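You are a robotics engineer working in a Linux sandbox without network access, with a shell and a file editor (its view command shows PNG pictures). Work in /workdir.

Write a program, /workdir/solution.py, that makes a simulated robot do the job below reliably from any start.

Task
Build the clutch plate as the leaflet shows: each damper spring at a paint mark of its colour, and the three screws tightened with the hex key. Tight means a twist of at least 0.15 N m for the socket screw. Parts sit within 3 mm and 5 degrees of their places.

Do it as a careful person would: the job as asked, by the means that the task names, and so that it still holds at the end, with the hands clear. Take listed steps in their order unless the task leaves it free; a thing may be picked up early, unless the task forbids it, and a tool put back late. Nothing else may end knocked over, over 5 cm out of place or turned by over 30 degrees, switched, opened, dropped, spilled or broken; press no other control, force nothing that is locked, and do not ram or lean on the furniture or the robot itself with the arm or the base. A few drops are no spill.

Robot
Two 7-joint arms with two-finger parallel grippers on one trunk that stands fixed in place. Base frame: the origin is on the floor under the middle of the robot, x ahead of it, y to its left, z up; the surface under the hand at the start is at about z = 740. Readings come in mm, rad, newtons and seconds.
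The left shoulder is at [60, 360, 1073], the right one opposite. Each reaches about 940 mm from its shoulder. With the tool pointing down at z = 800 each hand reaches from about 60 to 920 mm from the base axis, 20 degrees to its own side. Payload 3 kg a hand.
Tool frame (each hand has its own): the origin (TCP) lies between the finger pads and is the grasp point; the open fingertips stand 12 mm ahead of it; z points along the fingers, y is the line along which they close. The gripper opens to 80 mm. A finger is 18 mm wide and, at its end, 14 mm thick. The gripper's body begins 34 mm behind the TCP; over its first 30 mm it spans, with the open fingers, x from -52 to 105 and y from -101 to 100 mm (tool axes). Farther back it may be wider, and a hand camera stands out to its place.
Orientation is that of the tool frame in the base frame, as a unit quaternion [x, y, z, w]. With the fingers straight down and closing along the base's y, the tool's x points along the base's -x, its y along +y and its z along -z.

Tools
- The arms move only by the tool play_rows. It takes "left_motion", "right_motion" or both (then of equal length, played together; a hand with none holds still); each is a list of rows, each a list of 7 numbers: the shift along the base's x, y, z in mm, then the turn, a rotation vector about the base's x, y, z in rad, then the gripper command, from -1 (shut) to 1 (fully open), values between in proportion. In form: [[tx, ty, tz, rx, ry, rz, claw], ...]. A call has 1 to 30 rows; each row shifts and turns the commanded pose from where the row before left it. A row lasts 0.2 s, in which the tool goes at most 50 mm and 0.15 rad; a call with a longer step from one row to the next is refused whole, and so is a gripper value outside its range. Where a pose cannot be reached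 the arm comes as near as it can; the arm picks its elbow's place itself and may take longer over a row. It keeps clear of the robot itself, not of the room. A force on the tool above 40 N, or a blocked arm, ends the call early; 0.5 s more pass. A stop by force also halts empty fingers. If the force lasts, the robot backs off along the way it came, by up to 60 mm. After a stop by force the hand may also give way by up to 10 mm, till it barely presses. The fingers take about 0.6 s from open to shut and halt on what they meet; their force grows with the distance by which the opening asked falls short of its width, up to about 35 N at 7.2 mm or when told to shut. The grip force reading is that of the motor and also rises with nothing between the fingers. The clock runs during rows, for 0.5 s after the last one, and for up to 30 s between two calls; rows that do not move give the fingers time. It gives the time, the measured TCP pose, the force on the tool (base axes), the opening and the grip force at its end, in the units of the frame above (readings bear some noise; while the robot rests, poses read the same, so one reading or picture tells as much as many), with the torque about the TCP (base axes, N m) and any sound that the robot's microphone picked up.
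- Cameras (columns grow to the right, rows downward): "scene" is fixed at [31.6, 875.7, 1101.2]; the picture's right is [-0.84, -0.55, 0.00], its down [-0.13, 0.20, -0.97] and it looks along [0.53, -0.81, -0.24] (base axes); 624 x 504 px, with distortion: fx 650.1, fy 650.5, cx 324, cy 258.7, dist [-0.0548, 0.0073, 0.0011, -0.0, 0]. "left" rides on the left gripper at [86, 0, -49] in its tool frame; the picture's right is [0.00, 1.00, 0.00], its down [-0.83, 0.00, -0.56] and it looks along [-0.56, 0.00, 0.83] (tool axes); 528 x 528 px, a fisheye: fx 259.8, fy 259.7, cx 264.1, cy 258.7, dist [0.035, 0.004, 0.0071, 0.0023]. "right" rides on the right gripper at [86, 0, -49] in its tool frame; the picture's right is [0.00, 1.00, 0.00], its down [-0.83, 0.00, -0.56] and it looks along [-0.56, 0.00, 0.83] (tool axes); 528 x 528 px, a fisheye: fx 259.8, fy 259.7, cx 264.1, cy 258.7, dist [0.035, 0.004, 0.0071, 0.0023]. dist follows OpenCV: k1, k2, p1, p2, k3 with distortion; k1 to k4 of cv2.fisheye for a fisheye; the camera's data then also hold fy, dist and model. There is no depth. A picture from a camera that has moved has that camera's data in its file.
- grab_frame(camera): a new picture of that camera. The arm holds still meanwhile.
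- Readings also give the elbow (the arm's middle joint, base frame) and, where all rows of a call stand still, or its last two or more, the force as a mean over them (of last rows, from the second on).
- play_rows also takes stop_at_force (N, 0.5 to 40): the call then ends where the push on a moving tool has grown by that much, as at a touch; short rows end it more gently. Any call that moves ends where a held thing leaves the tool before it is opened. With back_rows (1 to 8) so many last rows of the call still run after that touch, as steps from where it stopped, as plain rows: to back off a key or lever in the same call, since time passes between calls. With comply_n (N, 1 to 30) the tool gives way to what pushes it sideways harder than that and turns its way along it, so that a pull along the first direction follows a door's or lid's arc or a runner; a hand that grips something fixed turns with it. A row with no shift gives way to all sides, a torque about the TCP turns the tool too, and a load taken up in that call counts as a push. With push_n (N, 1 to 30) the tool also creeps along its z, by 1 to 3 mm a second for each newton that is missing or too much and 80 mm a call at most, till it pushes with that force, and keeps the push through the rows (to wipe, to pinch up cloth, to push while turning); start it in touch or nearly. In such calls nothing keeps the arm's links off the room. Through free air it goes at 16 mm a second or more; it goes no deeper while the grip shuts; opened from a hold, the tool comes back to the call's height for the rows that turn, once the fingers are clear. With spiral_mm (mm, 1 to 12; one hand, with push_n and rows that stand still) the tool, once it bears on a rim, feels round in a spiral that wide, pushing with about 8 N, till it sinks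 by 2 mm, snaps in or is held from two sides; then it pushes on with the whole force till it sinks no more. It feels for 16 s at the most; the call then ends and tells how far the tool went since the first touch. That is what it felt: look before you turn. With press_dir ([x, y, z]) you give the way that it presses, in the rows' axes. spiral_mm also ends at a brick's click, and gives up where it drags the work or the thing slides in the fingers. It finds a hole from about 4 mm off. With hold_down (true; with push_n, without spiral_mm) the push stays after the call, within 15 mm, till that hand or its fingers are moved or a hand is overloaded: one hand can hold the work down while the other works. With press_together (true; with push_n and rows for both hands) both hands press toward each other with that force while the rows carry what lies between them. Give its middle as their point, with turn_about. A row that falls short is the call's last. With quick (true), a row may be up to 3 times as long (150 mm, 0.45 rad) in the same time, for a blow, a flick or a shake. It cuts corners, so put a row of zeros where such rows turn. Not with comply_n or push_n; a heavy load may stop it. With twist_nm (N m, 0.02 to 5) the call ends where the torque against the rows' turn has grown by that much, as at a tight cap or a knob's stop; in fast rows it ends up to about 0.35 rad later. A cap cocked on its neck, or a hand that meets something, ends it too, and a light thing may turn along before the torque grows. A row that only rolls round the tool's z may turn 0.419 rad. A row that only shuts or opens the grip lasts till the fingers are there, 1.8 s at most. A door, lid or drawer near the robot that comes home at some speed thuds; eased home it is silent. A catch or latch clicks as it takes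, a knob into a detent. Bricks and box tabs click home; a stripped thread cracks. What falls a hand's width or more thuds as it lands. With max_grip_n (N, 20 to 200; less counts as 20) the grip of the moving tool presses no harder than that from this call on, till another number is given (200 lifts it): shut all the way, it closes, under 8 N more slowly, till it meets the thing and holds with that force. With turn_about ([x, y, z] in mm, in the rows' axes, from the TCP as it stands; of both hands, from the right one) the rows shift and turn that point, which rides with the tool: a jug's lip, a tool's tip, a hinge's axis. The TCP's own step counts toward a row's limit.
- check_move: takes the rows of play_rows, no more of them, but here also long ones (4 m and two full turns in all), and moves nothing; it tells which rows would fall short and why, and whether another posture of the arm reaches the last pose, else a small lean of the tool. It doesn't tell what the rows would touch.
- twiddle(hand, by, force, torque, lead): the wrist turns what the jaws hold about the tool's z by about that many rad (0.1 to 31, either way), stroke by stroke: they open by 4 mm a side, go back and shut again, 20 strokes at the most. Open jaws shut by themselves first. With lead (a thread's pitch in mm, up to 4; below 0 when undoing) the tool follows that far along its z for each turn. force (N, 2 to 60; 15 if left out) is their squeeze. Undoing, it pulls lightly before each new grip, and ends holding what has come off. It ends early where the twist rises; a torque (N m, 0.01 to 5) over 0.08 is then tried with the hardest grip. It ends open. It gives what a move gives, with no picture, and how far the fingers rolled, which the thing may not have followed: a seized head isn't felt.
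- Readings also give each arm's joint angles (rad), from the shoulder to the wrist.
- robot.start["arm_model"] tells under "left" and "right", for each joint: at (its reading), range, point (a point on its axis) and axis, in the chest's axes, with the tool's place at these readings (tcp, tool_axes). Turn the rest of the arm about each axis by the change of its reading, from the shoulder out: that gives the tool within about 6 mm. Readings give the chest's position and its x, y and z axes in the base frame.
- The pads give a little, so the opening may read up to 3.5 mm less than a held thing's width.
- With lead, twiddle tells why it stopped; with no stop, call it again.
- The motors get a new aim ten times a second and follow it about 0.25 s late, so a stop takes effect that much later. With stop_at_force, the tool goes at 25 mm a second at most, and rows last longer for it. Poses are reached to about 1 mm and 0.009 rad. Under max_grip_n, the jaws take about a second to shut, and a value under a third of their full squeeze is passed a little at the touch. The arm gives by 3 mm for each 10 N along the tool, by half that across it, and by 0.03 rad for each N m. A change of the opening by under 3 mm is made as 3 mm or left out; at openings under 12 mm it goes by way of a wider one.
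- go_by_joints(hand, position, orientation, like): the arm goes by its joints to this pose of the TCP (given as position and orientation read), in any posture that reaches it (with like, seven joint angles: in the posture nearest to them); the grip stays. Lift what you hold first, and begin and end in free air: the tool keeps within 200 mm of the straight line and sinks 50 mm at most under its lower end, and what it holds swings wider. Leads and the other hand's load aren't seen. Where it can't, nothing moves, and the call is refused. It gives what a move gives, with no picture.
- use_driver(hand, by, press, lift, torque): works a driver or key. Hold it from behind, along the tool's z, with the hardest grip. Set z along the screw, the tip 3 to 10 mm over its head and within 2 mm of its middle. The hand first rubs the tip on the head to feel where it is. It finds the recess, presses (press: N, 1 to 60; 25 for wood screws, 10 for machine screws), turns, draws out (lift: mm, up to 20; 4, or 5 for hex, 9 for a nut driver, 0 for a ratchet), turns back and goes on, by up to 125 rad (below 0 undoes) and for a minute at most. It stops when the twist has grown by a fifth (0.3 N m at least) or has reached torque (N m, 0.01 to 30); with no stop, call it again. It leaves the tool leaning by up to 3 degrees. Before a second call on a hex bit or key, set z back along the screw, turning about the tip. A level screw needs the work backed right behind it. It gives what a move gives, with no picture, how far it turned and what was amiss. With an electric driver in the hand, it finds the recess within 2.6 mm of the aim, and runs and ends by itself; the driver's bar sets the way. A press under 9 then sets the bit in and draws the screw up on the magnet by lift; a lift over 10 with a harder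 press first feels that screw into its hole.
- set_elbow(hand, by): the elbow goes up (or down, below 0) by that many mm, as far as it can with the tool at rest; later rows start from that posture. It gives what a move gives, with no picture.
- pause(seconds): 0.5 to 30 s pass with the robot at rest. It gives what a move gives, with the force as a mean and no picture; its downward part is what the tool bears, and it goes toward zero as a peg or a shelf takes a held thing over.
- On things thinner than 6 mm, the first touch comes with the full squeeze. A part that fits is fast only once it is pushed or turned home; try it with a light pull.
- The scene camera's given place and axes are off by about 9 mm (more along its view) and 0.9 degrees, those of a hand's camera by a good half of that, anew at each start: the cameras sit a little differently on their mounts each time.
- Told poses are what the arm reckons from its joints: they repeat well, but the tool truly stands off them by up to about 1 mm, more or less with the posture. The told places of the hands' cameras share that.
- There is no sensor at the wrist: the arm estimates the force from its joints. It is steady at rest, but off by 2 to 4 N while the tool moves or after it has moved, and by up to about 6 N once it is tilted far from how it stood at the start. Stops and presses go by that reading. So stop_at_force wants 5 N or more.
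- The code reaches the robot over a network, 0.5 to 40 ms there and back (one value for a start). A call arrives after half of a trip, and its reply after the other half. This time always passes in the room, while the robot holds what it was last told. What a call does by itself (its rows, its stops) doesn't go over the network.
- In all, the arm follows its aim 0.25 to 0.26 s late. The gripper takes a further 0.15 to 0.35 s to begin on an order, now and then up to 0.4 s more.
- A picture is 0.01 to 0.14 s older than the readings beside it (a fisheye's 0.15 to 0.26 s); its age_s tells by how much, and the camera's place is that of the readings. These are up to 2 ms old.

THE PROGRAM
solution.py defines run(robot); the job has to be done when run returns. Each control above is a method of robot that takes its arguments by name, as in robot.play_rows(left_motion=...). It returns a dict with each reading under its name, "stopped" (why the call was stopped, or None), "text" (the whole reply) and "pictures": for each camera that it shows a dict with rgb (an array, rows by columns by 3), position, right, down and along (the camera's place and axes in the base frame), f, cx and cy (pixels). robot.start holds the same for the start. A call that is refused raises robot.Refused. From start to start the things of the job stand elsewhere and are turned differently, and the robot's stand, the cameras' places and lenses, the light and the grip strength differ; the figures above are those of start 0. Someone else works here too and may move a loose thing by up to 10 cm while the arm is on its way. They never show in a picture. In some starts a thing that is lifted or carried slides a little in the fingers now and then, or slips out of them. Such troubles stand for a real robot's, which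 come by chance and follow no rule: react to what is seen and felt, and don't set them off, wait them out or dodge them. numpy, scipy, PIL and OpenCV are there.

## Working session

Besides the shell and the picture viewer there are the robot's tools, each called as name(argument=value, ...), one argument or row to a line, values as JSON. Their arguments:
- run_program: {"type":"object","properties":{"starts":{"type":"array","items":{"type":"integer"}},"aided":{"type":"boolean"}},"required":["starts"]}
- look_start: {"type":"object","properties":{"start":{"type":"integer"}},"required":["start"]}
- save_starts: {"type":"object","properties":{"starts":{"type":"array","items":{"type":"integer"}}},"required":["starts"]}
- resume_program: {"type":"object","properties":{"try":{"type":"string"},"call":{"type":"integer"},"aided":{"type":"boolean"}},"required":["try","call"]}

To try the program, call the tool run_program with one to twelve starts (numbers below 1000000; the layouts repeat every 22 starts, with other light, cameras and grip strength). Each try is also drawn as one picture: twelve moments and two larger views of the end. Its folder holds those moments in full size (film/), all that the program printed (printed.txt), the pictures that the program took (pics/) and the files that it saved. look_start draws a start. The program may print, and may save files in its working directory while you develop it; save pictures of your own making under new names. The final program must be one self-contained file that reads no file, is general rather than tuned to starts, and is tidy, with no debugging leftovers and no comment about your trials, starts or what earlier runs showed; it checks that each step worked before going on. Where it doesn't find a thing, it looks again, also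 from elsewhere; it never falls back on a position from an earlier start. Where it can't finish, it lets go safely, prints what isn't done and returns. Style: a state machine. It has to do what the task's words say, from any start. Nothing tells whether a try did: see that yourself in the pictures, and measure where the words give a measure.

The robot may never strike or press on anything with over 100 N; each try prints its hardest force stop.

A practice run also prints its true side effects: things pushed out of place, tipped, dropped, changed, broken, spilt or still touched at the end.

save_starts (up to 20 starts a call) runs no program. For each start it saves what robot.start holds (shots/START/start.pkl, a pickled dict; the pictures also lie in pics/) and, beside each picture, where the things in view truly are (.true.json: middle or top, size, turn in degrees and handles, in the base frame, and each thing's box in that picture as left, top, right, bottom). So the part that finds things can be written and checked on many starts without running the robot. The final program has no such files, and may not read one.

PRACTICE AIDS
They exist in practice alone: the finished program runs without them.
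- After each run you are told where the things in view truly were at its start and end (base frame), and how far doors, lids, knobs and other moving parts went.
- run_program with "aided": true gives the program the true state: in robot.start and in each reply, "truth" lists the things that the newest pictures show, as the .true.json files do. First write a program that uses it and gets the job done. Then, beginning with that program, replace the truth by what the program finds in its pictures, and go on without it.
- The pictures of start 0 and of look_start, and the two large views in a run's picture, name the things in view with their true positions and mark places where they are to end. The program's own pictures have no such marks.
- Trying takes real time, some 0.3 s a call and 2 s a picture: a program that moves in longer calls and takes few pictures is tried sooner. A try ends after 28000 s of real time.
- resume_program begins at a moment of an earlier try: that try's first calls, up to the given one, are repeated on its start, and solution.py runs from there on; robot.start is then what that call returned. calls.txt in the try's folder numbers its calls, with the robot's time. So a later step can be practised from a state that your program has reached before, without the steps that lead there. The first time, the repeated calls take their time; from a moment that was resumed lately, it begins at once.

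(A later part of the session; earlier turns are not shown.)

```bash
cd /workdir && cat src/a_head.py src/b_vision.py
```

```text
"""Builds the clutch plate: washer, hub, springs, washer, preload ring, cover and three screws.

Lengths are in mm and angles in rad. A pose is a 4 x 4 matrix in the base frame. Places on the
assembly board are given from the middle of the clutch disc's top face."""

from collections import namedtuple
from contextlib import suppress
from functools import lru_cache

import cv2
import numpy as np
from numpy.lib.stride_tricks import sliding_window_view
from scipy import ndimage
from scipy.optimize import least_squares
from scipy.spatial.transform import Rotation

X, Y, Z = np.eye(3)


class Trouble(Exception):
    """A step did not work."""


class Missed(Trouble):
    """A thing was not seen or cannot be reached; nothing has been touched."""


# ---------------------------------------------------------------- geometry

def frame(position=(0, 0, 0), turn=(0, 0, 0)):
    """Pose from a position and a rotation vector."""
    pose = np.eye(4)
    pose[:3, :3] = cv2.Rodrigues(np.array(turn, float))[0]
    pose[:3, 3] = position
    return pose


def inverse(pose):
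    return np.linalg.inv(pose)


def carry(pose, points):
    return np.asarray(points) @ pose[:3, :3].T + pose[:3, 3]


def place_of(pose):
    return pose[..., :3, 3]


def rotation_of(pose):
    return Rotation.from_matrix(pose[:3, :3]).as_rotvec()


def shifted(pose, shift):
    return frame(shift) @ pose


def raised(pose, level):
    return shifted(pose, max(0, level - pose[2, 3]) * Z)


def spun(pose, angle):
    """The pose turned about the upright through its origin."""
    return frame(place_of(pose), angle * Z) @ frame(-place_of(pose)) @ pose


def attitude(yaw, rise):
    """Pose whose x axis has this heading and rises by this angle."""
    return frame(turn=yaw * Z) @ frame(turn=-rise * Y)


def slant_of(tool):
    """How far the fingers are from pointing straight down."""
    return np.arccos(np.clip(-tool[..., 2, 2], -1, 1))


def hand_pose(position, yaw=0.0, pitch=0.0, roll=0.0):
    """Tool pose with the fingers down; at yaw 0 the camera is on the robot's side."""
    return frame(position, yaw * Z) @ frame(turn=pitch * Y) @ frame(turn=roll * X) @ frame(turn=np.pi * Y)


def dot(a, b):
    return (a * b).sum(-1)


def length(vector):
    return np.linalg.norm(vector, axis=-1)


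def unit(vector):
    return vector / (length(vector)[..., None] + 1e-12)


def heading(angle):
    angle = np.asarray(angle, float)
    return np.stack([np.cos(angle), np.sin(angle), 0 * angle], -1)


def bearing(vector):
    return np.arctan2(vector[1], vector[0])


def wrapped(angle, period=2 * np.pi):
    return (angle + period / 2) % period - period / 2


def round_the_clock(count):
    return np.arange(count) * 2 * np.pi / count


def apart(a, b):
    """Level distance between two poses."""
    return length((place_of(a) - place_of(b))[..., :2])


def turn_between(a, b):
    return np.arccos(np.clip(((a * b)[..., :3, :3].sum((-1, -2)) - 1) / 2, -1, 1))


# ---------------------------------------------------------------- pictures

class View:
    """A hand camera's fisheye picture with the pose of the camera."""

    def __init__(self, picture, pose, gain=1.0):
        self.lens = picture
        self.rgb = picture['rgb'].astype(np.float32) * np.float32(gain)
        self.pose = pose

    @property
    def eye(self):
        return place_of(self.pose)

    def project(self, points):
        lens, k = self.lens, self.lens['dist']
        x, y, z = np.moveaxis((points - self.eye) @ self.pose[:3, :3], -1, 0)
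        across = np.hypot(x, y) + 1e-9
        angle = np.arctan2(across, z)
        scale = angle * np.polyval([*k[::-1], 1], angle ** 2) / across
        return np.stack([lens['cx'] + lens['f'] * scale * x, lens['cy'] + lens['fy'] * scale * y], -1)

    def colours(self, pixels):
        return cv2.remap(self.rgb, pixels.astype(np.float32), None, cv2.INTER_LINEAR)

    def colours_at(self, points):
        return self.colours(self.project(points[None]))[0]

    def flat(self, centre, half, step):
        """The picture as it falls on a level square: grid points and their colours."""
        ticks = np.arange(-int(half / step), int(half / step) + 1) * step
        grid = np.array(centre) + ticks[:, None, None] * X + ticks[None, :, None] * Y
        return grid, self.colours(self.project(grid))


def told_pose(picture):
    axes = np.c_[picture['right'], picture['down'], picture['along']]
    return frame(picture['position'], Rotation.from_matrix(axes).as_rotvec())


def hue(colours, tint):
    """How much of the tint a colour has, whatever its brightness."""
    return np.log(colours + 8) @ np.float32(tint)


def rate(strips, blur=1.6):
    return ndimage.gaussian_filter1d(strips, blur, axis=1, order=1, mode='nearest')


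def find_edges(view, points, normals, sharpness, reach):
    """Near each outline point, the pixel with the sharpest edge across the outline."""
    pixels = view.project(points)
    ways = unit(view.project(points + 0.1 * normals) - pixels)
    steps = np.arange(-reach - 2, reach + 2.1, 0.5)
    along = np.array([-1, 0, 1])[:, None, None] * (ways @ [[0, 1], [-1, 0]])
    strips = np.mean([view.colours((pixels + side)[:, None] + steps[:, None] * ways[:, None]) for side in along], 0)
    slope = sharpness(strips)
    peak = (slope / (1 + (steps / (1.5 * reach)) ** 2))[:, 2:-2].argmax(1) + 2
    before, top, after = (slope[np.arange(len(peak)), peak + i] for i in (-1, 0, 1))
    fraction = np.clip(0.5 * (after - before) / np.maximum(2 * top - before - after, 1e-9), -1, 1)
    inside = (np.minimum(pixels, np.array(view.rgb.shape[1::-1]) - pixels) > reach + 3).all(1)
    weights = np.clip(top / 0.015, 0, 1) * inside * (top >= np.maximum(before, after))
    return pixels + (steps[peak] + 0.5 * fraction)[:, None] * ways, ways, weights


def robust_fit(misfit, count, scale):
    """Least squares that gives little weight to outliers."""
    return least_squares(misfit, np.zeros(count), loss='cauchy', f_scale=scale, max_nfev=8).x


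def moved(pose, change):
    """The pose shifted (mm) and turned (hundredths of a radian) about its own axes."""
    return pose @ frame(change[:3], change[3:6] / 100)


def fit(views, shape, pose, play, reaches=(6, 3, 2)):
    """Fit a shape's outline to the pictures. play: how far each of its six freedoms may go.

    Returns the pose and the share of the outline that lies on edges."""
    play = np.array(play, float)
    spread = np.diag(play)[:, play > 0]
    start, change = pose, np.zeros(spread.shape[1])
    for reach in reaches:
        pose = moved(start, spread @ change)
        found = []
        for view in views:
            points, normals = shape.outline(carry(inverse(pose), view.eye))
            edges = find_edges(view, carry(pose, points), normals @ pose[:3, :3].T, shape.sharpness, reach)
            found.append((view, points, *edges))

        def gaps(extra):
            trial = moved(start, spread @ (change + extra))
            return np.concatenate([dot(view.project(carry(trial, points)) - edges, ways)
                                   for view, points, edges, ways, _ in found])

        weights = np.concatenate([item[-1] for item in found])
        change = change + robust_fit(lambda extra: np.r_[weights * gaps(extra), 0.3 * (change + extra)],
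                                     len(change), reach / 5)
    return moved(start, spread @ change), np.mean((weights > 0.3) & (np.abs(gaps(0 * change)) < 1.2))


def spot(view, shape, centre, half, step=2.0):
    """Search a level square round centre for a shape. Returns (score, pose) pairs, best first."""
    cells = int(length(shape.rims[:, :2]).max() / step) + 2
    grid, colours = view.flat(centre, half + cells * step, step)
    tone = hue(colours, shape.tint)
    slopes = np.dstack([ndimage.gaussian_filter(tone, 1.2, order=order) for order in ((1, 0), (0, 1))])
    slopes /= length(slopes)[..., None] + shape.contrast
    yaws = np.arange(0, 2 * np.pi / shape.folds, 2.2 / cells) if shape.folds else [0]
    scores = []
    for yaw in yaws:
        rims = turned(shape.rims, yaw)
        template = np.zeros((2 * cells + 1, 2 * cells + 1, 2), np.float32)
        np.add.at(template, tuple((rims[:, :2].T / step).round().astype(int) + cells), -rims[:, 3:5] / len(rims))
        scores.append(cv2.matchTemplate(slopes, template, cv2.TM_CCORR))
    best, scores = np.max(scores, 0), np.array(scores)
    peaks = np.argwhere((best == ndimage.maximum_filter(best, int(1.3 * cells))) & (best > shape.least))
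    found = [(best[i, j], frame(grid[i + cells, j + cells], yaws[scores[:, i, j].argmax()] * Z)) for i, j in peaks]
    return sorted(found, key=lambda item: -item[0])


def dark_spots(view, centre, half):
    """Search a level square round centre for dark things of a screw's size, like spot."""
    grid, colours = view.flat(centre, half + 24, 1.5)
    tone = hue(colours, BRIGHT)
    ground = ndimage.percentile_filter(tone, 25, footprint=cv2.circle(np.zeros((25, 25)), (12, 12), 11, 1))
    scores = ndimage.gaussian_filter(np.clip((ground - tone) / 0.25, 0, 1), 3)[16:-16, 16:-16]
    peaks = np.argwhere((scores == ndimage.maximum_filter(scores, 13)) & (scores > 0.55))
    found = [(scores[i, j], frame(grid[i + 16, j + 16]) @ UPRIGHT) for i, j in peaks]
    return sorted(found, key=lambda item: -item[0])


def edge_maps(view, centre, axes, cells, step):
    """How clearly a dark thing's edge shows round centre, for each of 16 ways that the edge may face."""
    ticks = np.arange(-cells, cells + 1) * step
    colours = view.colours(view.project(centre + np.dstack(np.meshgrid(ticks, ticks, indexing='ij')) @ axes.T))
    tone = colours @ BRIGHT / (ndimage.gaussian_filter(colours.mean(2), 6) + 10)
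    tone -= ndimage.gaussian_filter(tone, 2.2 / step)
    slopes = np.array([ndimage.gaussian_filter(tone, 0.8, order=order) / step for order in ((1, 0), (0, 1))])
    across = np.tensordot(heading(round_the_clock(16))[:, :2], slopes, 1)
    return either_way(across / (np.hypot(across, 1.5 * np.roll(across, 4, 0)) + 0.06)) - 0.15


def either_way(slope):
    """An edge counts most if the thing is the darker side."""
    return np.maximum(slope, -0.6 * slope)


def sweep(views, shape, centre, levels, step=0.6):
    """The best pose of a small dark part near centre, of all in which it rests on one of the levels."""
    ticks, margin = np.arange(-9, 9.1, 0.8), int(18 / step)
    feet = np.stack(np.meshgrid(ticks, ticks, levels - centre[2]), -1).reshape(-1, 3)
    cells, sights = margin + int(13 / step), []
    for view in views:
        eye = view.eye - centre
        axes = attitude(bearing(eye), np.arcsin(unit(eye)[2]))[:3, 1:3]
        windows = sliding_window_view(edge_maps(view, centre, axes, cells, step), (2 * margin + 1,) * 2, (1, 2))
        sights.append((eye, axes, windows))
    found = []
    for index, rise in enumerate(np.arcsin(np.linspace(-1, 1, 260))):
        turn = attitude(2.4 * index, rise)
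        places, scores = feet - carry(turn, shape.hull)[:, 2].min() * Z, 0
        for eye, axes, windows in sights:
            points, normals = (item @ turn[:3, :3].T @ axes for item in shape.outline(eye @ turn[:3, :3]))
            facing = (bearing(normals.T) * 8 / np.pi).round().astype(int) % 16
            sums = windows[(facing, *(points.T / step).round().astype(int) + cells - margin)].sum(0)
            shifts = places @ axes / step / (1 - places @ eye / dot(eye, eye))[:, None]
            scores = scores + sums[tuple(np.clip(shifts.T.round().astype(int) + margin, 0, 2 * margin))]
        found.append((scores.max(), frame(centre + places[scores.argmax()]) @ turn))
    return max(found, key=lambda item: item[0])[1]


def calibrate(views, tools, mount, disc):
    """Find the camera's true place on the hand, and the disc, from views of the paint marks."""
    marks = MARK_RADIUS * heading(SIXTHS)
    sightings = []
    for view in views:
        rough = spot(view, WINDOWS, place_of(disc), 40)
        start = frame(place_of(rough[0][1]), rotation_of(disc)) if rough else disc
        pose, share = fit([view], MARKS, start, [10, 10, 10, 4, 4, 6], (8, 5, 3, 2))
        if share < 0.45:
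            raise Trouble('the paint marks are not in sight')
        sightings.append(view.project(carry(pose, marks)))

    def guess(change):
        return moved(mount, change[:6]), moved(disc, np.r_[change[6:8], 0, 0, 0, change[8]])

    def misfit(change):
        camera, plate = guess(change)
        for view, tool in zip(views, tools):
            view.pose = tool @ camera
        return np.ravel([view.project(carry(plate, marks)) - seen for view, seen in zip(views, sightings)])

    change = least_squares(lambda change: np.r_[misfit(change), 0.02 * change], np.zeros(9)).x
    if misfit(change).std() > 0.9:
        raise Trouble('the views of the disc do not agree')
    return guess(change)
```

```bash
cd /workdir && cat src/c_shapes.py src/d_parts.py src/e_room.py
```

```text
# ---------------------------------------------------------------- the parts' outlines

RED, YELLOW, BLUE, STEEL = (1, -1.3, 0.3), (-0.3, 1.3, -1), (-1, 0, 1), (-1, 0, 1)
ORANGE, BRIGHT = (1.6, -2, 0.4), np.float32([1, 0, -0.6])
UPRIGHT = attitude(0, np.pi / 2)
KEY_LENGTH = 108
SIXTHS = round_the_clock(6) + np.pi / 6
THIRDS = round_the_clock(3) + np.pi / 3
MARK_RADIUS, WINDOW_RADIUS, POST_RADIUS = 85.5, 52.0, 70.0


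def turned(outline, angle):
    return carry(frame(turn=angle * Z), np.reshape(outline, (-1, 3))).reshape(-1, 6)


def circle(radius, centre=(0, 0, 0)):
    """Outline points with their outward normals; a negative radius makes a hole."""
    ways = heading(round_the_clock(int(16 + 1.5 * abs(radius))))
    return np.c_[centre + radius * ways, ways]


def oblong(long, wide):
    rows = [(t * long, side * wide / 2, 0, 0, side, 0) for side in (-1, 1) for t in np.linspace(-0.4, 0.4, 8)]
    rows += [(side * long / 2, t * wide, 0, side, 0, 0) for side in (-1, 1) for t in np.linspace(-0.33, 0.33, 6)]
    return np.array(rows)


def window(angle, radius, wide, long):
    """Outline of an oblong hole that lies across the given heading."""
    rows = turned(oblong(long, wide), np.pi / 2) * [1, 1, 1, -1, -1, -1]
    return turned(rows + [radius, 0, 0, 0, 0, 0], angle)


def paint_mark(angle):
    normals = heading(np.r_[round_the_clock(12) + np.pi / 12, np.repeat([0, np.pi], 5)])
    along = np.r_[np.sign(normals[:12, 1]), np.tile(np.linspace(-0.8, 0.8, 5), 2)]
    return turned(np.c_[MARK_RADIUS * X + 10.3 * along[:, None] * Y + 3.5 * normals, normals], angle)


def hub_rims():
    rim = circle(74)
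    notches = [window(angle, 68, 10, 16.5)[np.r_[8:28]] for angle in THIRDS]
    return [rim[np.cos(3 * bearing(rim.T)) > -0.88], *notches, *[window(a, WINDOW_RADIUS, 20.6, 36.6) for a in SIXTHS]]


def cover_rims():
    holes = [circle(-4.3, POST_RADIUS * heading(angle)) for angle in THIRDS]
    return [circle(80), *holes, *[window(a, WINDOW_RADIUS, 16, 37) for a in SIXTHS]]


class Plate:
    """A flat part with a boss (radius, height) in its middle; the origin lies in its top face."""

    contrast, least, sure = 0.02, 0.4, 0.6
    play = (2, 2, 2, 2, 2, 4)
    leans = [frame(turn=lean * way) for lean in (0.1, 0.22, 0.34) for way in heading(round_the_clock(8))]

    def __init__(self, rims, thickness, tint, folds, boss=(0, 0)):
        self.rims, self.thickness, self.tint, self.folds, self.boss = np.vstack(rims), thickness, tint, folds, boss
        self.blocks = [self.rims[:, :3], circle(boss[0], boss[1] * Z)[:, :3]]
        self.hull = self.rims[:, :3] - thickness * Z

    def sharpness(self, strips):
        change = rate(strips) / (strips.mean((1, 2), keepdims=True) + 10)
        return length(change) if self.tint is None else -change @ unit(np.array(self.tint, float))

    def steadied(self, pose):
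        """The pose made level if it nearly is."""
        return frame(place_of(pose), bearing(pose[:3, 0]) * Z) if pose[2, 2] > 0.995 else pose

    def outline(self, eye):
        """The points of the outline that the eye sees, with their outward normals."""
        points, normals = self.rims[:, :3].copy(), self.rims[:, 3:]
        points[dot(normals, eye - points) > 0, 2] -= self.thickness
        sight = unit(eye - points)
        normals = unit(normals * sight[:, 2:] - Z * dot(normals, sight)[:, None])
        seen = np.ones(len(points), bool)
        for level in np.linspace(0.2, 1, 5) * self.boss[1]:
            crossing = points + sight * ((level - points[:, 2]) / sight[:, 2])[:, None]
            seen &= length(crossing[:, :2]) > self.boss[0] + 1.5
        return points[seen], normals[seen]


class Rod:
    """A dark part made of cylinders (from, to, radius) along its x axis."""

    AROUND = np.roll(heading(round_the_clock(28)), 1, axis=1)

    def __init__(self, *sections):
        self.sections = sections
        self.blocks = [np.vstack([x * X + r * self.AROUND for x in ends]) for *ends, r in sections]
        self.hull = np.vstack(self.blocks)

    def sharpness(self, strips):
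        tone = strips @ BRIGHT / (strips.mean((1, 2))[:, None] + 10)
        return 1.5 * either_way(rate(tone) - rate(tone, 5))

    def steadied(self, pose):
        """The pose without roll, and at a rise at which the part rests if it is near one."""
        rise = np.arcsin(np.clip(pose[2, 0], -1, 1))
        nearest = min(self.rises, key=lambda other: abs(other - rise))
        return frame(place_of(pose)) @ attitude(bearing(pose[:3, 0]), nearest if abs(nearest - rise) < self.slack else rise)

    def rim(self, x, radius, eye, outward):
        """A circle round the axis: its points, and their normals across the line of sight, on the outward side."""
        points = x * X + radius * self.AROUND
        normals = unit(np.cross(np.cross(X, self.AROUND), eye - points))
        return np.c_[points, normals * np.sign(dot(normals, outward))[:, None]]

    def outline(self, eye):
        rows = []
        for start, end, radius in self.sections:
            for x, outward in ((start, -1), (end, 1)):
                on_edge = (self.AROUND @ eye > radius) != (outward * (eye[0] - x) > 0)
                rows.append(self.rim(x, radius, eye, self.AROUND + outward * X)[on_edge])
            swing = np.arccos(min(1, radius / length(eye[1:])))
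            for way in np.roll(heading(bearing(eye[1:]) + np.array([-swing, swing])), 1, axis=1):
                rows.append(np.r_[radius * way, way] + np.outer(np.arange(start + 1.5, end - 1, 1.5), np.eye(6)[0]))
        points, normals = np.hsplit(np.vstack(rows), 2)
        probes = points + 0.8 * normals
        sight = eye - probes
        seen = np.ones(len(points), bool)
        for start, end, radius in self.sections:
            span = np.sort((np.array([[start], [end]]) - probes[:, 0]) / (sight[:, 0] + 1e-9), axis=0)
            nearest = np.clip(-dot(probes[:, 1:], sight[:, 1:]) / dot(sight[:, 1:], sight[:, 1:]), *span)
            seen &= length(probes[:, 1:] + nearest[:, None] * sight[:, 1:]) > radius
        return points[seen], normals[seen]


class Screw(Rod):
    """A socket screw, or its head alone; the x axis points from the tip to the head."""

    sure, play = 0.5, (2, 2, 2, 0, 15, 15)
    rises, slack = (np.pi / 2, -np.pi / 2, 0.02, 0.27), 0.1

    def outline(self, eye):
        """The outline with the socket and the neck, where they show."""
        rows, way = [np.hstack(super().outline(eye))], unit(eye)
        if way[0] > 0.4:
            rows.append(self.rim(10, 3.2, eye, self.AROUND)[::2])
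        if way[0] < 0.7:
            rows.append(self.rim(2, 6.5, eye, X)[self.AROUND @ unit(way - way[0] * X) > (0.75 if way[0] > 0 else 0.3)])
        return np.hsplit(np.vstack(rows), 2)


class Painted(Rod):
    """A cylinder of a strong colour."""

    contrast, least, sure, folds = 0.06, 0.56, 0.7, 2
    play = (3, 3, 3, 0, 10, 10)
    rises, slack = (0,), 0.06
    leans = [attitude(0, rise) for rise in (0.35, -0.35)]

    def __init__(self, long, wide, tint):
        super().__init__((-long / 2, long / 2, wide / 2))
        self.rims, self.tint = oblong(long, wide), tint

    def sharpness(self, strips):
        return -0.3 * rate(np.clip((hue(strips, self.tint) - 0.25) / 0.35, 0, 1))


class Key(Painted):
    """The hex key by its handle; the shaft hangs from the handle's middle."""

    shaft = Rod((-KEY_LENGTH, -12, 3.2))

    def __init__(self):
        super().__init__(80, 16, ORANGE)
        self.hull = np.vstack([self.hull, carry(UPRIGHT, self.shaft.hull[::7])])


SCREW_HEAD = Screw((2, 9.8, 6.4))
STEEL_ON_STEEL = {'hub': Plate(hub_rims(), 0, None, 3, (21.5, 26)), 'cover': Plate(cover_rims(), 0, None, 3, (26, 20))}
MARKS = Plate([paint_mark(a) for a in SIXTHS], 0, (1, 0, -1), 6, (15, 46))
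WINDOWS = Plate([window(a, WINDOW_RADIUS, 16, 36.6) for a in SIXTHS], 0, (1, 0, -1), 6, (15, 46))


# ---------------------------------------------------------------- the parts and the leaflet's steps

DISC_LEVEL, BOARD_LEVEL, TABLE_LEVEL = 778.3, 752.3, 740.3
SPARE_PLACES = [(x, side * y) for x in (-40, 30, 90) for y in (210, 290) for side in (-1, 1)]
KEY_STAND = (-144, -350)
LEAD = 1.25

# rest: height of the origin over what the part lies on. alike: turns that leave the part the same.
# entry: lift from which it is lowered onto its seat. drop: least lift at which it is let go.
# pat: the jaws' opening for a pat on the seated part, and the height of its top there over the origin.
Kind = namedtuple('Kind', 'name shape side rest holds alike entry drop pat', defaults=[None])
# A way to hold a part: the hand's pose in the part's frame, and the jaws before and in the grip, give or take.
Hold = namedtuple('Hold', 'cost pose opening width give', defaults=[2.5])
Part = namedtuple('Part', 'kind pose hold', defaults=[None])


def spins(count, axis=Z):
    return np.array([frame(turn=angle * axis) for angle in round_the_clock(count)])


def ring(name, thickness, tint):
    holds = [Hold(0, hand_pose((10.5 - thickness) * Z), 68, 57.1)]
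    shape = Plate([circle(29), circle(-21.5)], thickness, tint, None)
    return Kind(name, shape, 'right', thickness, holds, spins(12), 30, 3, (48, 0))


def spring(name, tint):
    """Taken by its ends, a spring lies centred in the jaws; its sides are the second choice."""
    holds = [Hold(abs(offset) / 2, hand_pose((0, offset, 15), np.pi / 2), 48, 34.5) for offset in (0, -3, 3)]
    holds += [Hold(5 + abs(offset) / 6, hand_pose((offset, 0, 9)), 30, 18.5) for offset in (0, -6, 6)]
    alike = np.vstack([spins(2) @ frame(turn=roll * X) for roll in (0, -0.12, 0.12, -0.24, 0.24)])
    return Kind(name, Painted(34, 19.4, tint), 'left', 10, holds, alike, 18, 5.5, (12, 9.7))


def boss_holds(height, width):
    return [Hold(0, hand_pose(height * Z, yaw), width + 14, width) for yaw in np.arange(4) * np.pi / 6]


def screw_holds():
    """By the head, at these angles to the screw."""
    return [Hold(cost, frame(6 * X, np.radians(angle - 90) * Y) @ frame((offset, 0, -depth)), 22, 12.2)
            for angle in (0, 10, -10, 20, -20, 32, 45, 56, 63, 69, 74)
            for cost, offset, depth in ((0, 0, 7), (0.3, 0, 9.3), (2, 3, 9.3), (2, -3, 9.3), (3, 5.5, 9.3), (3, -5.5, 9.3))]


def pinches(screw):
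    """Rough holds from above that take a screw anyhow as it lies, good enough to carry it to a free place."""
    hull, head, holds = carry(screw, SCREW.shape.hull), carry(screw, 6 * X), []
    for yaw in round_the_clock(36):
        closing = heading(yaw + np.pi / 2)
        across = (hull - head) @ closing
        tips = np.r_[head[:2], hull[:, 2].min() + 1.8] + closing * (across.min() + across.max()) / 2
        skew = abs(np.sin(2 * (yaw - bearing(screw[:3, 0])))) * length(screw[:2, 0])
        for pitch in (0, 0.15, -0.15, 0.3, -0.3, 0.45, -0.45):
            pose = inverse(screw) @ hand_pose(tips, yaw, pitch)
            for offset in (0, 2.5, -2.5, 5, -5, 7, -7):
                lift = max(0, 9 * abs(pitch) - offset * pitch)
                holds.append(Hold(offset ** 2 / 12 + skew + lift, pose @ frame((offset, 0, -12 - lift)), 28, 14, 9.5))
    return holds


def key_holds():
    slants = [0 * Z, *[slant * way for slant in (0.17, 0.28, 0.38) for way in heading(round_the_clock(8))]]
    return [Hold(4 * length(slant), hand_pose(0 * Z, 0, *slant[:2]), 34, 15.2) for slant in slants]


WASHER = ring('friction washer', 3, RED)
BLUE_RING = ring('preload ring', 2, BLUE)
RED_SPRING, YELLOW_SPRING = spring('red spring', RED), spring('yellow spring', YELLOW)
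HUB = Kind('hub', Plate(hub_rims(), 6, STEEL, 3, (21.5, 26)), 'left', 6, boss_holds(22, 43), spins(3), 48, 0)
COVER = Kind('cover', Plate(cover_rims(), 2.5, STEEL, 3, (26, 11.5)), 'right', 2.5, boss_holds(14, 51.9),
             spins(3), 34, 0)
SCREW = Kind('screw', Screw((-9.7, 2, 3.8), *SCREW_HEAD.sections), 'right', 10, screw_holds(), spins(36, X), 11, 0)
KEY = Kind('hex key', Key(), 'right', KEY_LENGTH, key_holds(), spins(2), 40, 0)
KEY_IN_STAND = frame((*KEY_STAND, BOARD_LEVEL + KEY_LENGTH - DISC_LEVEL), np.pi / 2 * Z)


def leaflet(colours):
    """The parts in their order with their seats; colours tells which spring each paint mark asks for."""
    springs = [Part(kind, frame(WINDOW_RADIUS * heading(angle) + 6 * Z, (angle + np.pi / 2) * Z))
               for kind in (RED_SPRING, YELLOW_SPRING) for angle, mark in zip(SIXTHS, colours) if mark is kind]
    screws = [Part(SCREW, frame(POST_RADIUS * heading(angle) + 22 * Z) @ UPRIGHT) for angle in THIRDS]
    return [Part(WASHER, frame(3 * Z)), Part(HUB, frame(9 * Z)), *springs, Part(WASHER, frame(12 * Z)),
            Part(BLUE_RING, frame(14 * Z)), Part(COVER, frame(16.5 * Z)), *screws, Part(KEY, KEY_IN_STAND)]


def resting(kind, place, turn, level):
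    """The pose in which a part, so turned, just touches a surface."""
    return frame((*place[:2], level - carry(turn, kind.shape.hull)[:, 2].min())) @ turn


def stands():
    """Poses of a screw that stands on its tip on the disc's facing."""
    return [(6, resting(SCREW, 118 * heading(angle), UPRIGHT, 0)) for angle in np.radians(np.arange(90, 271, 15))]


def beds(kind):
    """Poses in which a part can be laid on the board. A screw is best left with its head towards the robot."""
    rises = (0, 0.27, 0.6, -0.45, -0.65) if kind is SCREW else (0,)
    return [(14 + abs(yaw) + 5 * abs(rise), resting(kind, place, attitude(np.pi + yaw, rise), BOARD_LEVEL - DISC_LEVEL))
            for place in SPARE_PLACES for yaw in (0, -0.8, 0.8, -1.6, 1.6) for rise in rises]


# ---------------------------------------------------------------- room to move

BOARD = ((-174, -392), (152, 392))
TABLE_EDGE, WALL = -221, -615
PEGS = [(-74, y) for y in (-190, -265, -340)]
CUPS = [(-142, y) for y in (-180, -228, -276)]
FIXTURES = [((0, 0), 140, 778), ((0, 0), 15, 824), (KEY_STAND, 11, 785),
            *[(POST_RADIUS * heading(angle)[:2], 7, 792) for angle in THIRDS],
            *[(peg, 24, 760) for peg in PEGS], *[(peg, 17, 767) for peg in PEGS], *[(cup, 10, 765) for cup in CUPS]]


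@lru_cache(maxsize=None)
def hand_points(opening):
    """Points that fill the hand, from boxes in the tool frame: (x from, to, y from, to, z from, to, spacing)."""
    gap = opening / 2
    boxes = [(-half, half, *sorted([side * gap, side * (gap + thick)]), *span, 3)
             for side in (-1, 1) for half, thick, span in ((9, 14, (-8, 12)), (11, 28, (-34, -8)))]
    boxes += [(-23, 23, -103, 103, -60, -33, 9), (-29, 29, -103, 103, -98, -60, 9), (-33, 33, -105, 105, -150, -98, 11),
              (-54, -28, -27, 27, -92, -50, 9), (28, 80, -9, 9, -108, -68, 9), (76, 116, -16, 16, -92, -52, 9),
              (-46, 46, -46, 46, -260, -105, 13)]
    clouds = []
    for x0, x1, y0, y1, z0, z1, spacing in boxes:
        ticks = [np.linspace(a, b, int((b - a) / step) + 2) for a, b, step in
                 ((x0, x1, spacing), (y0, y1, spacing), (z0, z1, 2 * spacing))]
        clouds.append(np.stack(np.meshgrid(*ticks), -1).reshape(-1, 3))
    return np.vstack(clouds)


def hand_with(load, opening):
    """The hand and its load as points in the tool frame."""
    points = hand_points(round(opening))
    return np.vstack([points, carry(load.pose, load.kind.shape.hull)]) if load else points


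class Room:
    """The heights of all that stands on the table, on a grid of 1 mm round the disc."""

    CORNER, SIZE = np.array([-450, -800]), (1000, 1600)

    def __init__(self, disc):
        self.disc = disc
        self.built, self.loose = [Part(KEY, disc @ KEY_IN_STAND)], []

    def at(self, place, level):
        """A place on the board in the base frame."""
        return np.r_[carry(self.disc, np.r_[place, 0])[:2], level]

    def holes(self):
        """The poses of a screw that stands in a cup or, not yet turned, in a post."""
        places = [self.at(cup, 763.3) for cup in CUPS] + [self.at(POST_RADIUS * heading(a)[:2], 800.3) for a in THIRDS]
        return [frame(place) @ UPRIGHT for place in places]

    def cells(self, points):
        cells = carry(inverse(self.disc), points)[..., :2] - self.CORNER
        return np.clip(cells.round().astype(int), 0, np.array(self.SIZE) - 1)

    def heights(self, margin=0, parts=()):
        """The map with the fixtures, the built and the given parts, all widened by the margin."""
        heights = np.full(self.SIZE, TABLE_LEVEL, np.float32)
        (x0, y0), (x1, y1) = np.array(BOARD) + [[-margin], [margin]] - self.CORNER
        heights[x0:x1, y0:y1] = BOARD_LEVEL
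        xs, ys = (np.arange(size) + corner for size, corner in zip(self.SIZE, self.CORNER))
        heights[:, np.abs(ys + 40) < 290 + margin] += np.clip(3 * (xs - 165 + margin), 0, 265)[:, None]
        heights[:, ys < WALL + 10 + margin] = 3000
        blocks = [circle(radius, self.at(place, top))[:, :3] for place, radius, top in FIXTURES]
        blocks += [carry(part.pose, block) for part in (*self.built, *parts) for block in part.kind.shape.blocks]
        for block in sorted(blocks, key=lambda block: block[:, 2].max()):
            outline = cv2.convexHull(self.cells(block)[:, ::-1].astype(np.int32))
            cv2.fillConvexPoly(heights, outline, block[:, 2].max())
            cv2.polylines(heights, [outline], True, block[:, 2].max(), max(1, 2 * margin))
        return heights

    def maps(self, parts=(), margins=(8, 4, 2, 1)):
        """Maps with ever smaller margins, each with a cost for the crowding."""
        return [(self.heights(margin, parts), 4 / margin ** 1.5) for margin in margins]

    def under(self, heights, points):
        cells = self.cells(points)
        return heights[cells[..., 0], cells[..., 1]]

    def headroom(self, heights, points):
        return (points[..., 2] - self.under(heights, points)).min(-1)

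    def ground(self, point):
        """The point at the level on which things lie around it."""
        return np.r_[point[:2], np.median(self.under(self.heights(), point + 100 * heading(round_the_clock(24))))]

    def settled(self, part, eye):
        """The part moved along the line of sight to where it rests on what lies under it."""
        heights, pose = self.heights(), part.pose
        for _ in range(2):
            level = np.percentile(self.under(heights, carry(pose, part.kind.shape.hull)), 70)
            pose = along_sight(pose, eye, level + part.kind.rest)
        return Part(part.kind, pose)

    def surfaces(self, part):
        """The levels on which the lowest point of a part may lie."""
        radius = length(part.kind.shape.hull[:, :2]).max() + 6
        around = np.vstack([place_of(part.pose) + r * heading(round_the_clock(24)) for r in (0, radius / 2, radius)])
        levels, counts = np.unique(self.under(self.heights(), around).round(), return_counts=True)
        return levels[counts > 2]


def along_sight(pose, eye, level):
    sight = place_of(pose) - eye
    return shifted(pose, sight * (level - pose[2, 3]) / sight[2])
```

```bash
cd /workdir && cat src/f_arm.py
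```

```text
# ---------------------------------------------------------------- an arm

PARKS = {'left': (430, 480, 1030), 'right': (560, -370, 1130)}
Choice = namedtuple('Choice', 'cost pose hold part', defaults=[None] * 3)
NO_CHOICE = Choice(np.inf)


def cost_of(choice):
    return choice.cost


class Arm:
    """One arm with its gripper and its camera."""

    def __init__(self, robot, side):
        self.robot, self.side, self.room = robot, side, None
        model, start = robot.start['arm_model'][side], robot.start
        chest = np.array(start['chest axes']).T
        self.pivots = start['chest position'] + np.array(model['point']) @ chest.T
        self.axes = unit(np.array(model['axis']) @ chest.T)
        self.limits, self.zero = np.array(model['range']), np.array(model['at'])
        self.home = frame(start['chest position'] + chest @ model['tcp'],
                          Rotation.from_matrix(chest @ np.array(model['tool_axes']).T).as_rotvec())
        self.mirror = np.array([model['axis'][0][2], 1] * 4)[:7].round()
        self.note(start)
        self.goal, self.opening = self.pose, 80
        self.mount, self.gain = inverse(self.pose) @ told_pose(start['pictures'][side]), 1.0
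        self.disc = None  # the disc as this arm sees it
        self.load = None  # the part in the jaws, with its pose in the tool frame

    def note(self, reply):
        self.stopped = reply.get('stopped')
        turn = Rotation.from_quat(reply[self.side + '_orientation']).as_rotvec()
        self.pose = frame(reply[self.side + '_position'], turn)
        self.joints = np.array(reply[self.side + '_joint angles'])
        self.width = reply[self.side + '_width']

    # ---- kinematics

    def reach(self, joints):
        """The tool's pose at these joint angles."""
        pose = np.eye(4)
        for pivot, axis, angle in zip(self.pivots, self.axes, joints - self.zero):
            pose = pose @ frame(pivot, axis * angle) @ frame(-pivot)
        return pose @ self.home

    def postures(self, pose):
        """Joint angles that give the pose, over the range of the last joint, and how strained each is."""
        x, y, z, p = pose[:3].T
        q7 = np.linspace(*self.limits[6], 230) * self.mirror[6]
        u = np.outer(np.sin(q7), y) - np.outer(np.cos(q7), x)
        v = p - 207 * z - 88 * u - self.pivots[0]
        with np.errstate(invalid='ignore'):
            q4 = 0.467 + np.arccos((dot(v, v) - 326.6 ** 2 - 392.8 ** 2) / (2 * 326.6 * 392.8))
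            c4, s4 = np.cos(q4), np.sin(q4)
            along = 384 + 316 * c4 + 82.5 * s4
            q6 = np.arctan2(dot(v, u), v @ z) - np.arccos(along / np.hypot(dot(v, u), v @ z))
        a5 = np.outer(np.cos(q6), z) + np.sin(q6)[:, None] * u
        e5 = (v - along[:, None] * a5) / (82.5 * c4 - 82.5 - 316 * s4)[:, None]
        a4, a6 = np.cross(a5, e5), np.cross(u, z)
        a3 = c4[:, None] * a5 - s4[:, None] * e5
        lean = np.where(dot(np.cross(Z, a3), a4) < 0, -1, 1)
        q1 = np.arctan2(lean * a3[:, 1], lean * a3[:, 0])
        q2 = lean * np.arccos(np.clip(a3[:, 2], -1, 1))
        a2 = heading(q1 + np.pi / 2)
        q3 = np.arctan2(dot(np.cross(a2, a4), a3), dot(a2, a4))
        q5 = np.arctan2(dot(np.cross(a4, a6), a5), dot(a4, a6))
        joints = np.c_[q1, q2, q3, q4, q5, q6, q7] * self.mirror
        slack = np.minimum(np.minimum(joints - self.limits[:, 0], self.limits[:, 1] - joints).min(1), q4 - 0.65)
        elbow = self.pivots[0] + 316 * a3 + 82.5 * np.cross(a4, a3)
        gap = elbow[:, 1] - self.room.at((0, WALL), 0)[1]
        strain = q3 ** 2 + q5 ** 2 + 0.03 / np.maximum(slack, 0.01) + (np.maximum(200 - gap, 0) / 40) ** 2
        wrist = v + self.pivots[0]
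        clear = (gap > 150) & (wrist[:, 2] > np.where(length(wrist - self.room.at(KEY_STAND, 860)) < 130, 940, 880))
        usable = (slack > 0.04) & clear & (np.abs(q3) < 1.6) & (np.abs(q5) < 1.6)
        return joints, np.where(usable, strain, np.inf)

    def points(self):
        return hand_with(self.load, max(self.opening, self.width))

    def choose(self, options, points, maps, limit=np.inf):
        """The cheapest pose that the arm reaches and where these points of the hand have room.

        An option may hold a whole stack of poses."""
        stacks = [np.reshape(option.pose, (-1, 4, 4)) for option in options]
        owners, poses = np.repeat(np.arange(len(options)), list(map(len, stacks))), np.vstack(stacks)
        costs = np.hstack([option.cost + 4 * slant_of(stack) for option, stack in zip(options, stacks)])
        hopeful = np.flatnonzero((costs < limit) & (slant_of(poses) < 1.32))
        samples = points[::37] @ poses[hopeful, :3, :3].transpose(0, 2, 1) + place_of(poses[hopeful])[:, None]
        best = NO_CHOICE
        for index in sorted(hopeful[self.room.headroom(maps[-1][0], samples) > 0.2], key=costs.__getitem__):
            pose, cost = poses[index], costs[index]
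            if cost >= limit:
                break
            cloud = carry(pose, points)
            cost += next((crowding for heights, crowding in maps if self.room.headroom(heights, cloud) > 0.2), np.inf)
            if cost < limit:
                cost += max(self.postures(shifted(pose, lift * Z))[1].min() for lift in (0, 45))
            if cost < limit:
                best, limit = options[owners[index]]._replace(cost=cost, pose=pose), cost
        return best

    def stroke(self, pose, heights):
        """The widest clockwise turn about the upright through the tool: the pose that it begins in, and its angle."""
        poses, joints = [spun(pose, -angle) for angle in round_the_clock(36)], np.full((36, 7), np.nan)
        for index, turned_pose in enumerate(poses):
            postures, strains = self.postures(turned_pose)
            if strains.min() < 2.5 and self.room.headroom(heights, carry(turned_pose, hand_points(24))) > 0.2:
                joints[index] = postures[strains.argmin()]
        links = (np.abs(np.roll(joints, -1, 0) - joints).max(1) < 0.4) & (np.abs(joints[:, 6]) < 2.6)
        runs = [np.argmin(np.r_[np.roll(links, -index), False]) for index in range(36)]
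        return poses[np.argmax(runs)], max(runs) * np.pi / 18

    # ---- motion

    def play(self, rows, **options):
        for first in range(0, len(rows), 30):
            motion = [[*map(float, row), self.opening / 40 - 1] for row in rows[first:first + 30]]
            self.note(self.robot.play_rows(**{self.side + '_motion': motion}, **options))
            if self.stopped:
                self.goal = self.pose
                return False
        return True

    def follow(self, poses, **options):
        """Move through the poses, a row each. Tells whether the move ran to its end."""
        rows = [np.r_[place_of(after) - place_of(before), rotation_of(after @ inverse(before))]
                for before, after in zip([self.goal, *poses], poses)]
        self.goal = poses[-1]
        return self.play(rows, **options)

    def slide(self, pose, step=30.0, **options):
        """Move in a straight line."""
        shift, turn = place_of(pose) - place_of(self.goal), rotation_of(pose @ inverse(self.goal))
        count = int(np.ceil(max(length(shift) / step, length(turn) / 0.14, 1)))
        return self.follow([frame(place_of(self.goal) + share * shift, share * turn) @ frame(-place_of(self.goal)) @ self.goal
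                            for share in np.arange(1, count + 1) / count], **options)

    def turn(self, angle, lead=0.0, step=0.14, **options):
        """Turn clockwise about the upright through the tool, sinking by the lead for each full turn."""
        count = int(np.ceil(abs(angle) / step))
        return self.follow([shifted(spun(self.goal, -part), -lead * part / (2 * np.pi) * Z)
                            for part in angle * np.arange(1, count + 1) / count], **options)

    def glide(self, pose, step=30.0):
        """Move in a straight line through free air."""
        if not self.slide(pose, step) or length(place_of(self.pose) - place_of(pose)) > 5:
            raise Trouble(f'the {self.side} arm did not get to its place')

    def feel(self, pose, force=7.0, step=3.0):
        """Move gently till the hand meets something. Returns the way that was left to go."""
        self.slide(pose, step, stop_at_force=force)
        return length(place_of(self.pose) - place_of(pose))

    def lift(self, height, step=15.0):
        self.glide(shifted(self.goal, height * Z), step)

    def wait(self, seconds):
        self.note(self.robot.pause(seconds=seconds))

    def grip(self, opening):
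        if opening != self.opening:
            self.opening = opening
            self.play([np.zeros(6)])

    def travel(self, pose):
        """Go to a pose by the joints, as low as the things on the way allow."""
        heights = self.room.heights(18, self.room.loose)
        points = self.points()
        for level in range(780, 1200, 20):
            start, end = raised(self.goal, level), raised(pose, level)
            (starts, early), (ends, late) = self.postures(start), self.postures(end)
            early += length(starts - self.joints) ** 2
            if np.isinf(late.min()) or (level > self.goal[2, 3] and not np.isfinite(early).any()):
                continue
            first = starts[np.nanargmin(early)] if level > self.goal[2, 3] else self.joints
            path = np.linspace(first, ends[late.argmin()], 16)
            if all(self.room.headroom(heights, carry(self.reach(joints), points)) > 14 for joints in path):
                break
        else:
            raise Missed(f'the {self.side} arm has no free way')
        if level > self.goal[2, 3] + 1:
            self.glide(start)
        turn = Rotation.from_matrix(end[:3, :3]).as_quat()
        self.note(self.robot.go_by_joints(hand=self.side, position=place_of(end).tolist(),
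                                          orientation=turn.tolist(), like=path[-1].tolist()))
        self.goal = self.pose if self.stopped else end
        if self.stopped:
            raise Trouble(f'the {self.side} arm met something on its way')
        if level > pose[2, 3]:
            self.glide(pose, 20)

    def park(self):
        self.travel(hand_pose(PARKS[self.side]))

    # ---- sight

    def look(self):
        self.wait(0.5)
        picture = self.robot.grab_frame(camera=self.side)['pictures'][self.side]
        return View(picture, self.pose @ self.mount, self.gain)

    def look_at(self, point, height, yaw=0.0, insist=0.3, slant=0.2, aside=0.0):
        """Take a picture of a point from a height; slant and aside set the camera off, as shares of the height."""
        options = []
        for turn in wrapped(round_the_clock(12)):
            sight = carry(frame(turn=(yaw + turn) * Z), (slant, aside, -1))
            for pitch, roll, _ in [0 * Z, *0.2 * heading(round_the_clock(8)), *0.4 * heading(round_the_clock(8))]:
                pose = hand_pose(point - height * sight, yaw + turn, pitch, roll) @ frame(-place_of(self.mount))
                askew = np.arccos(min(1, unit(sight) @ (pose @ self.mount)[:3, 2]))
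                cost = insist * abs(turn) + 2 * np.hypot(pitch, roll) + 20 * max(0, askew - 0.55)
                options += [Choice(cost + back / 25, shifted(pose, -back * sight)) for back in (0, 50)]
        pose = self.choose(options, self.points(), self.room.maps(self.room.loose, [20])).pose
        if pose is None:
            raise Missed(f'the {self.side} camera cannot be brought there')
        self.travel(pose)
        return self.look()
```

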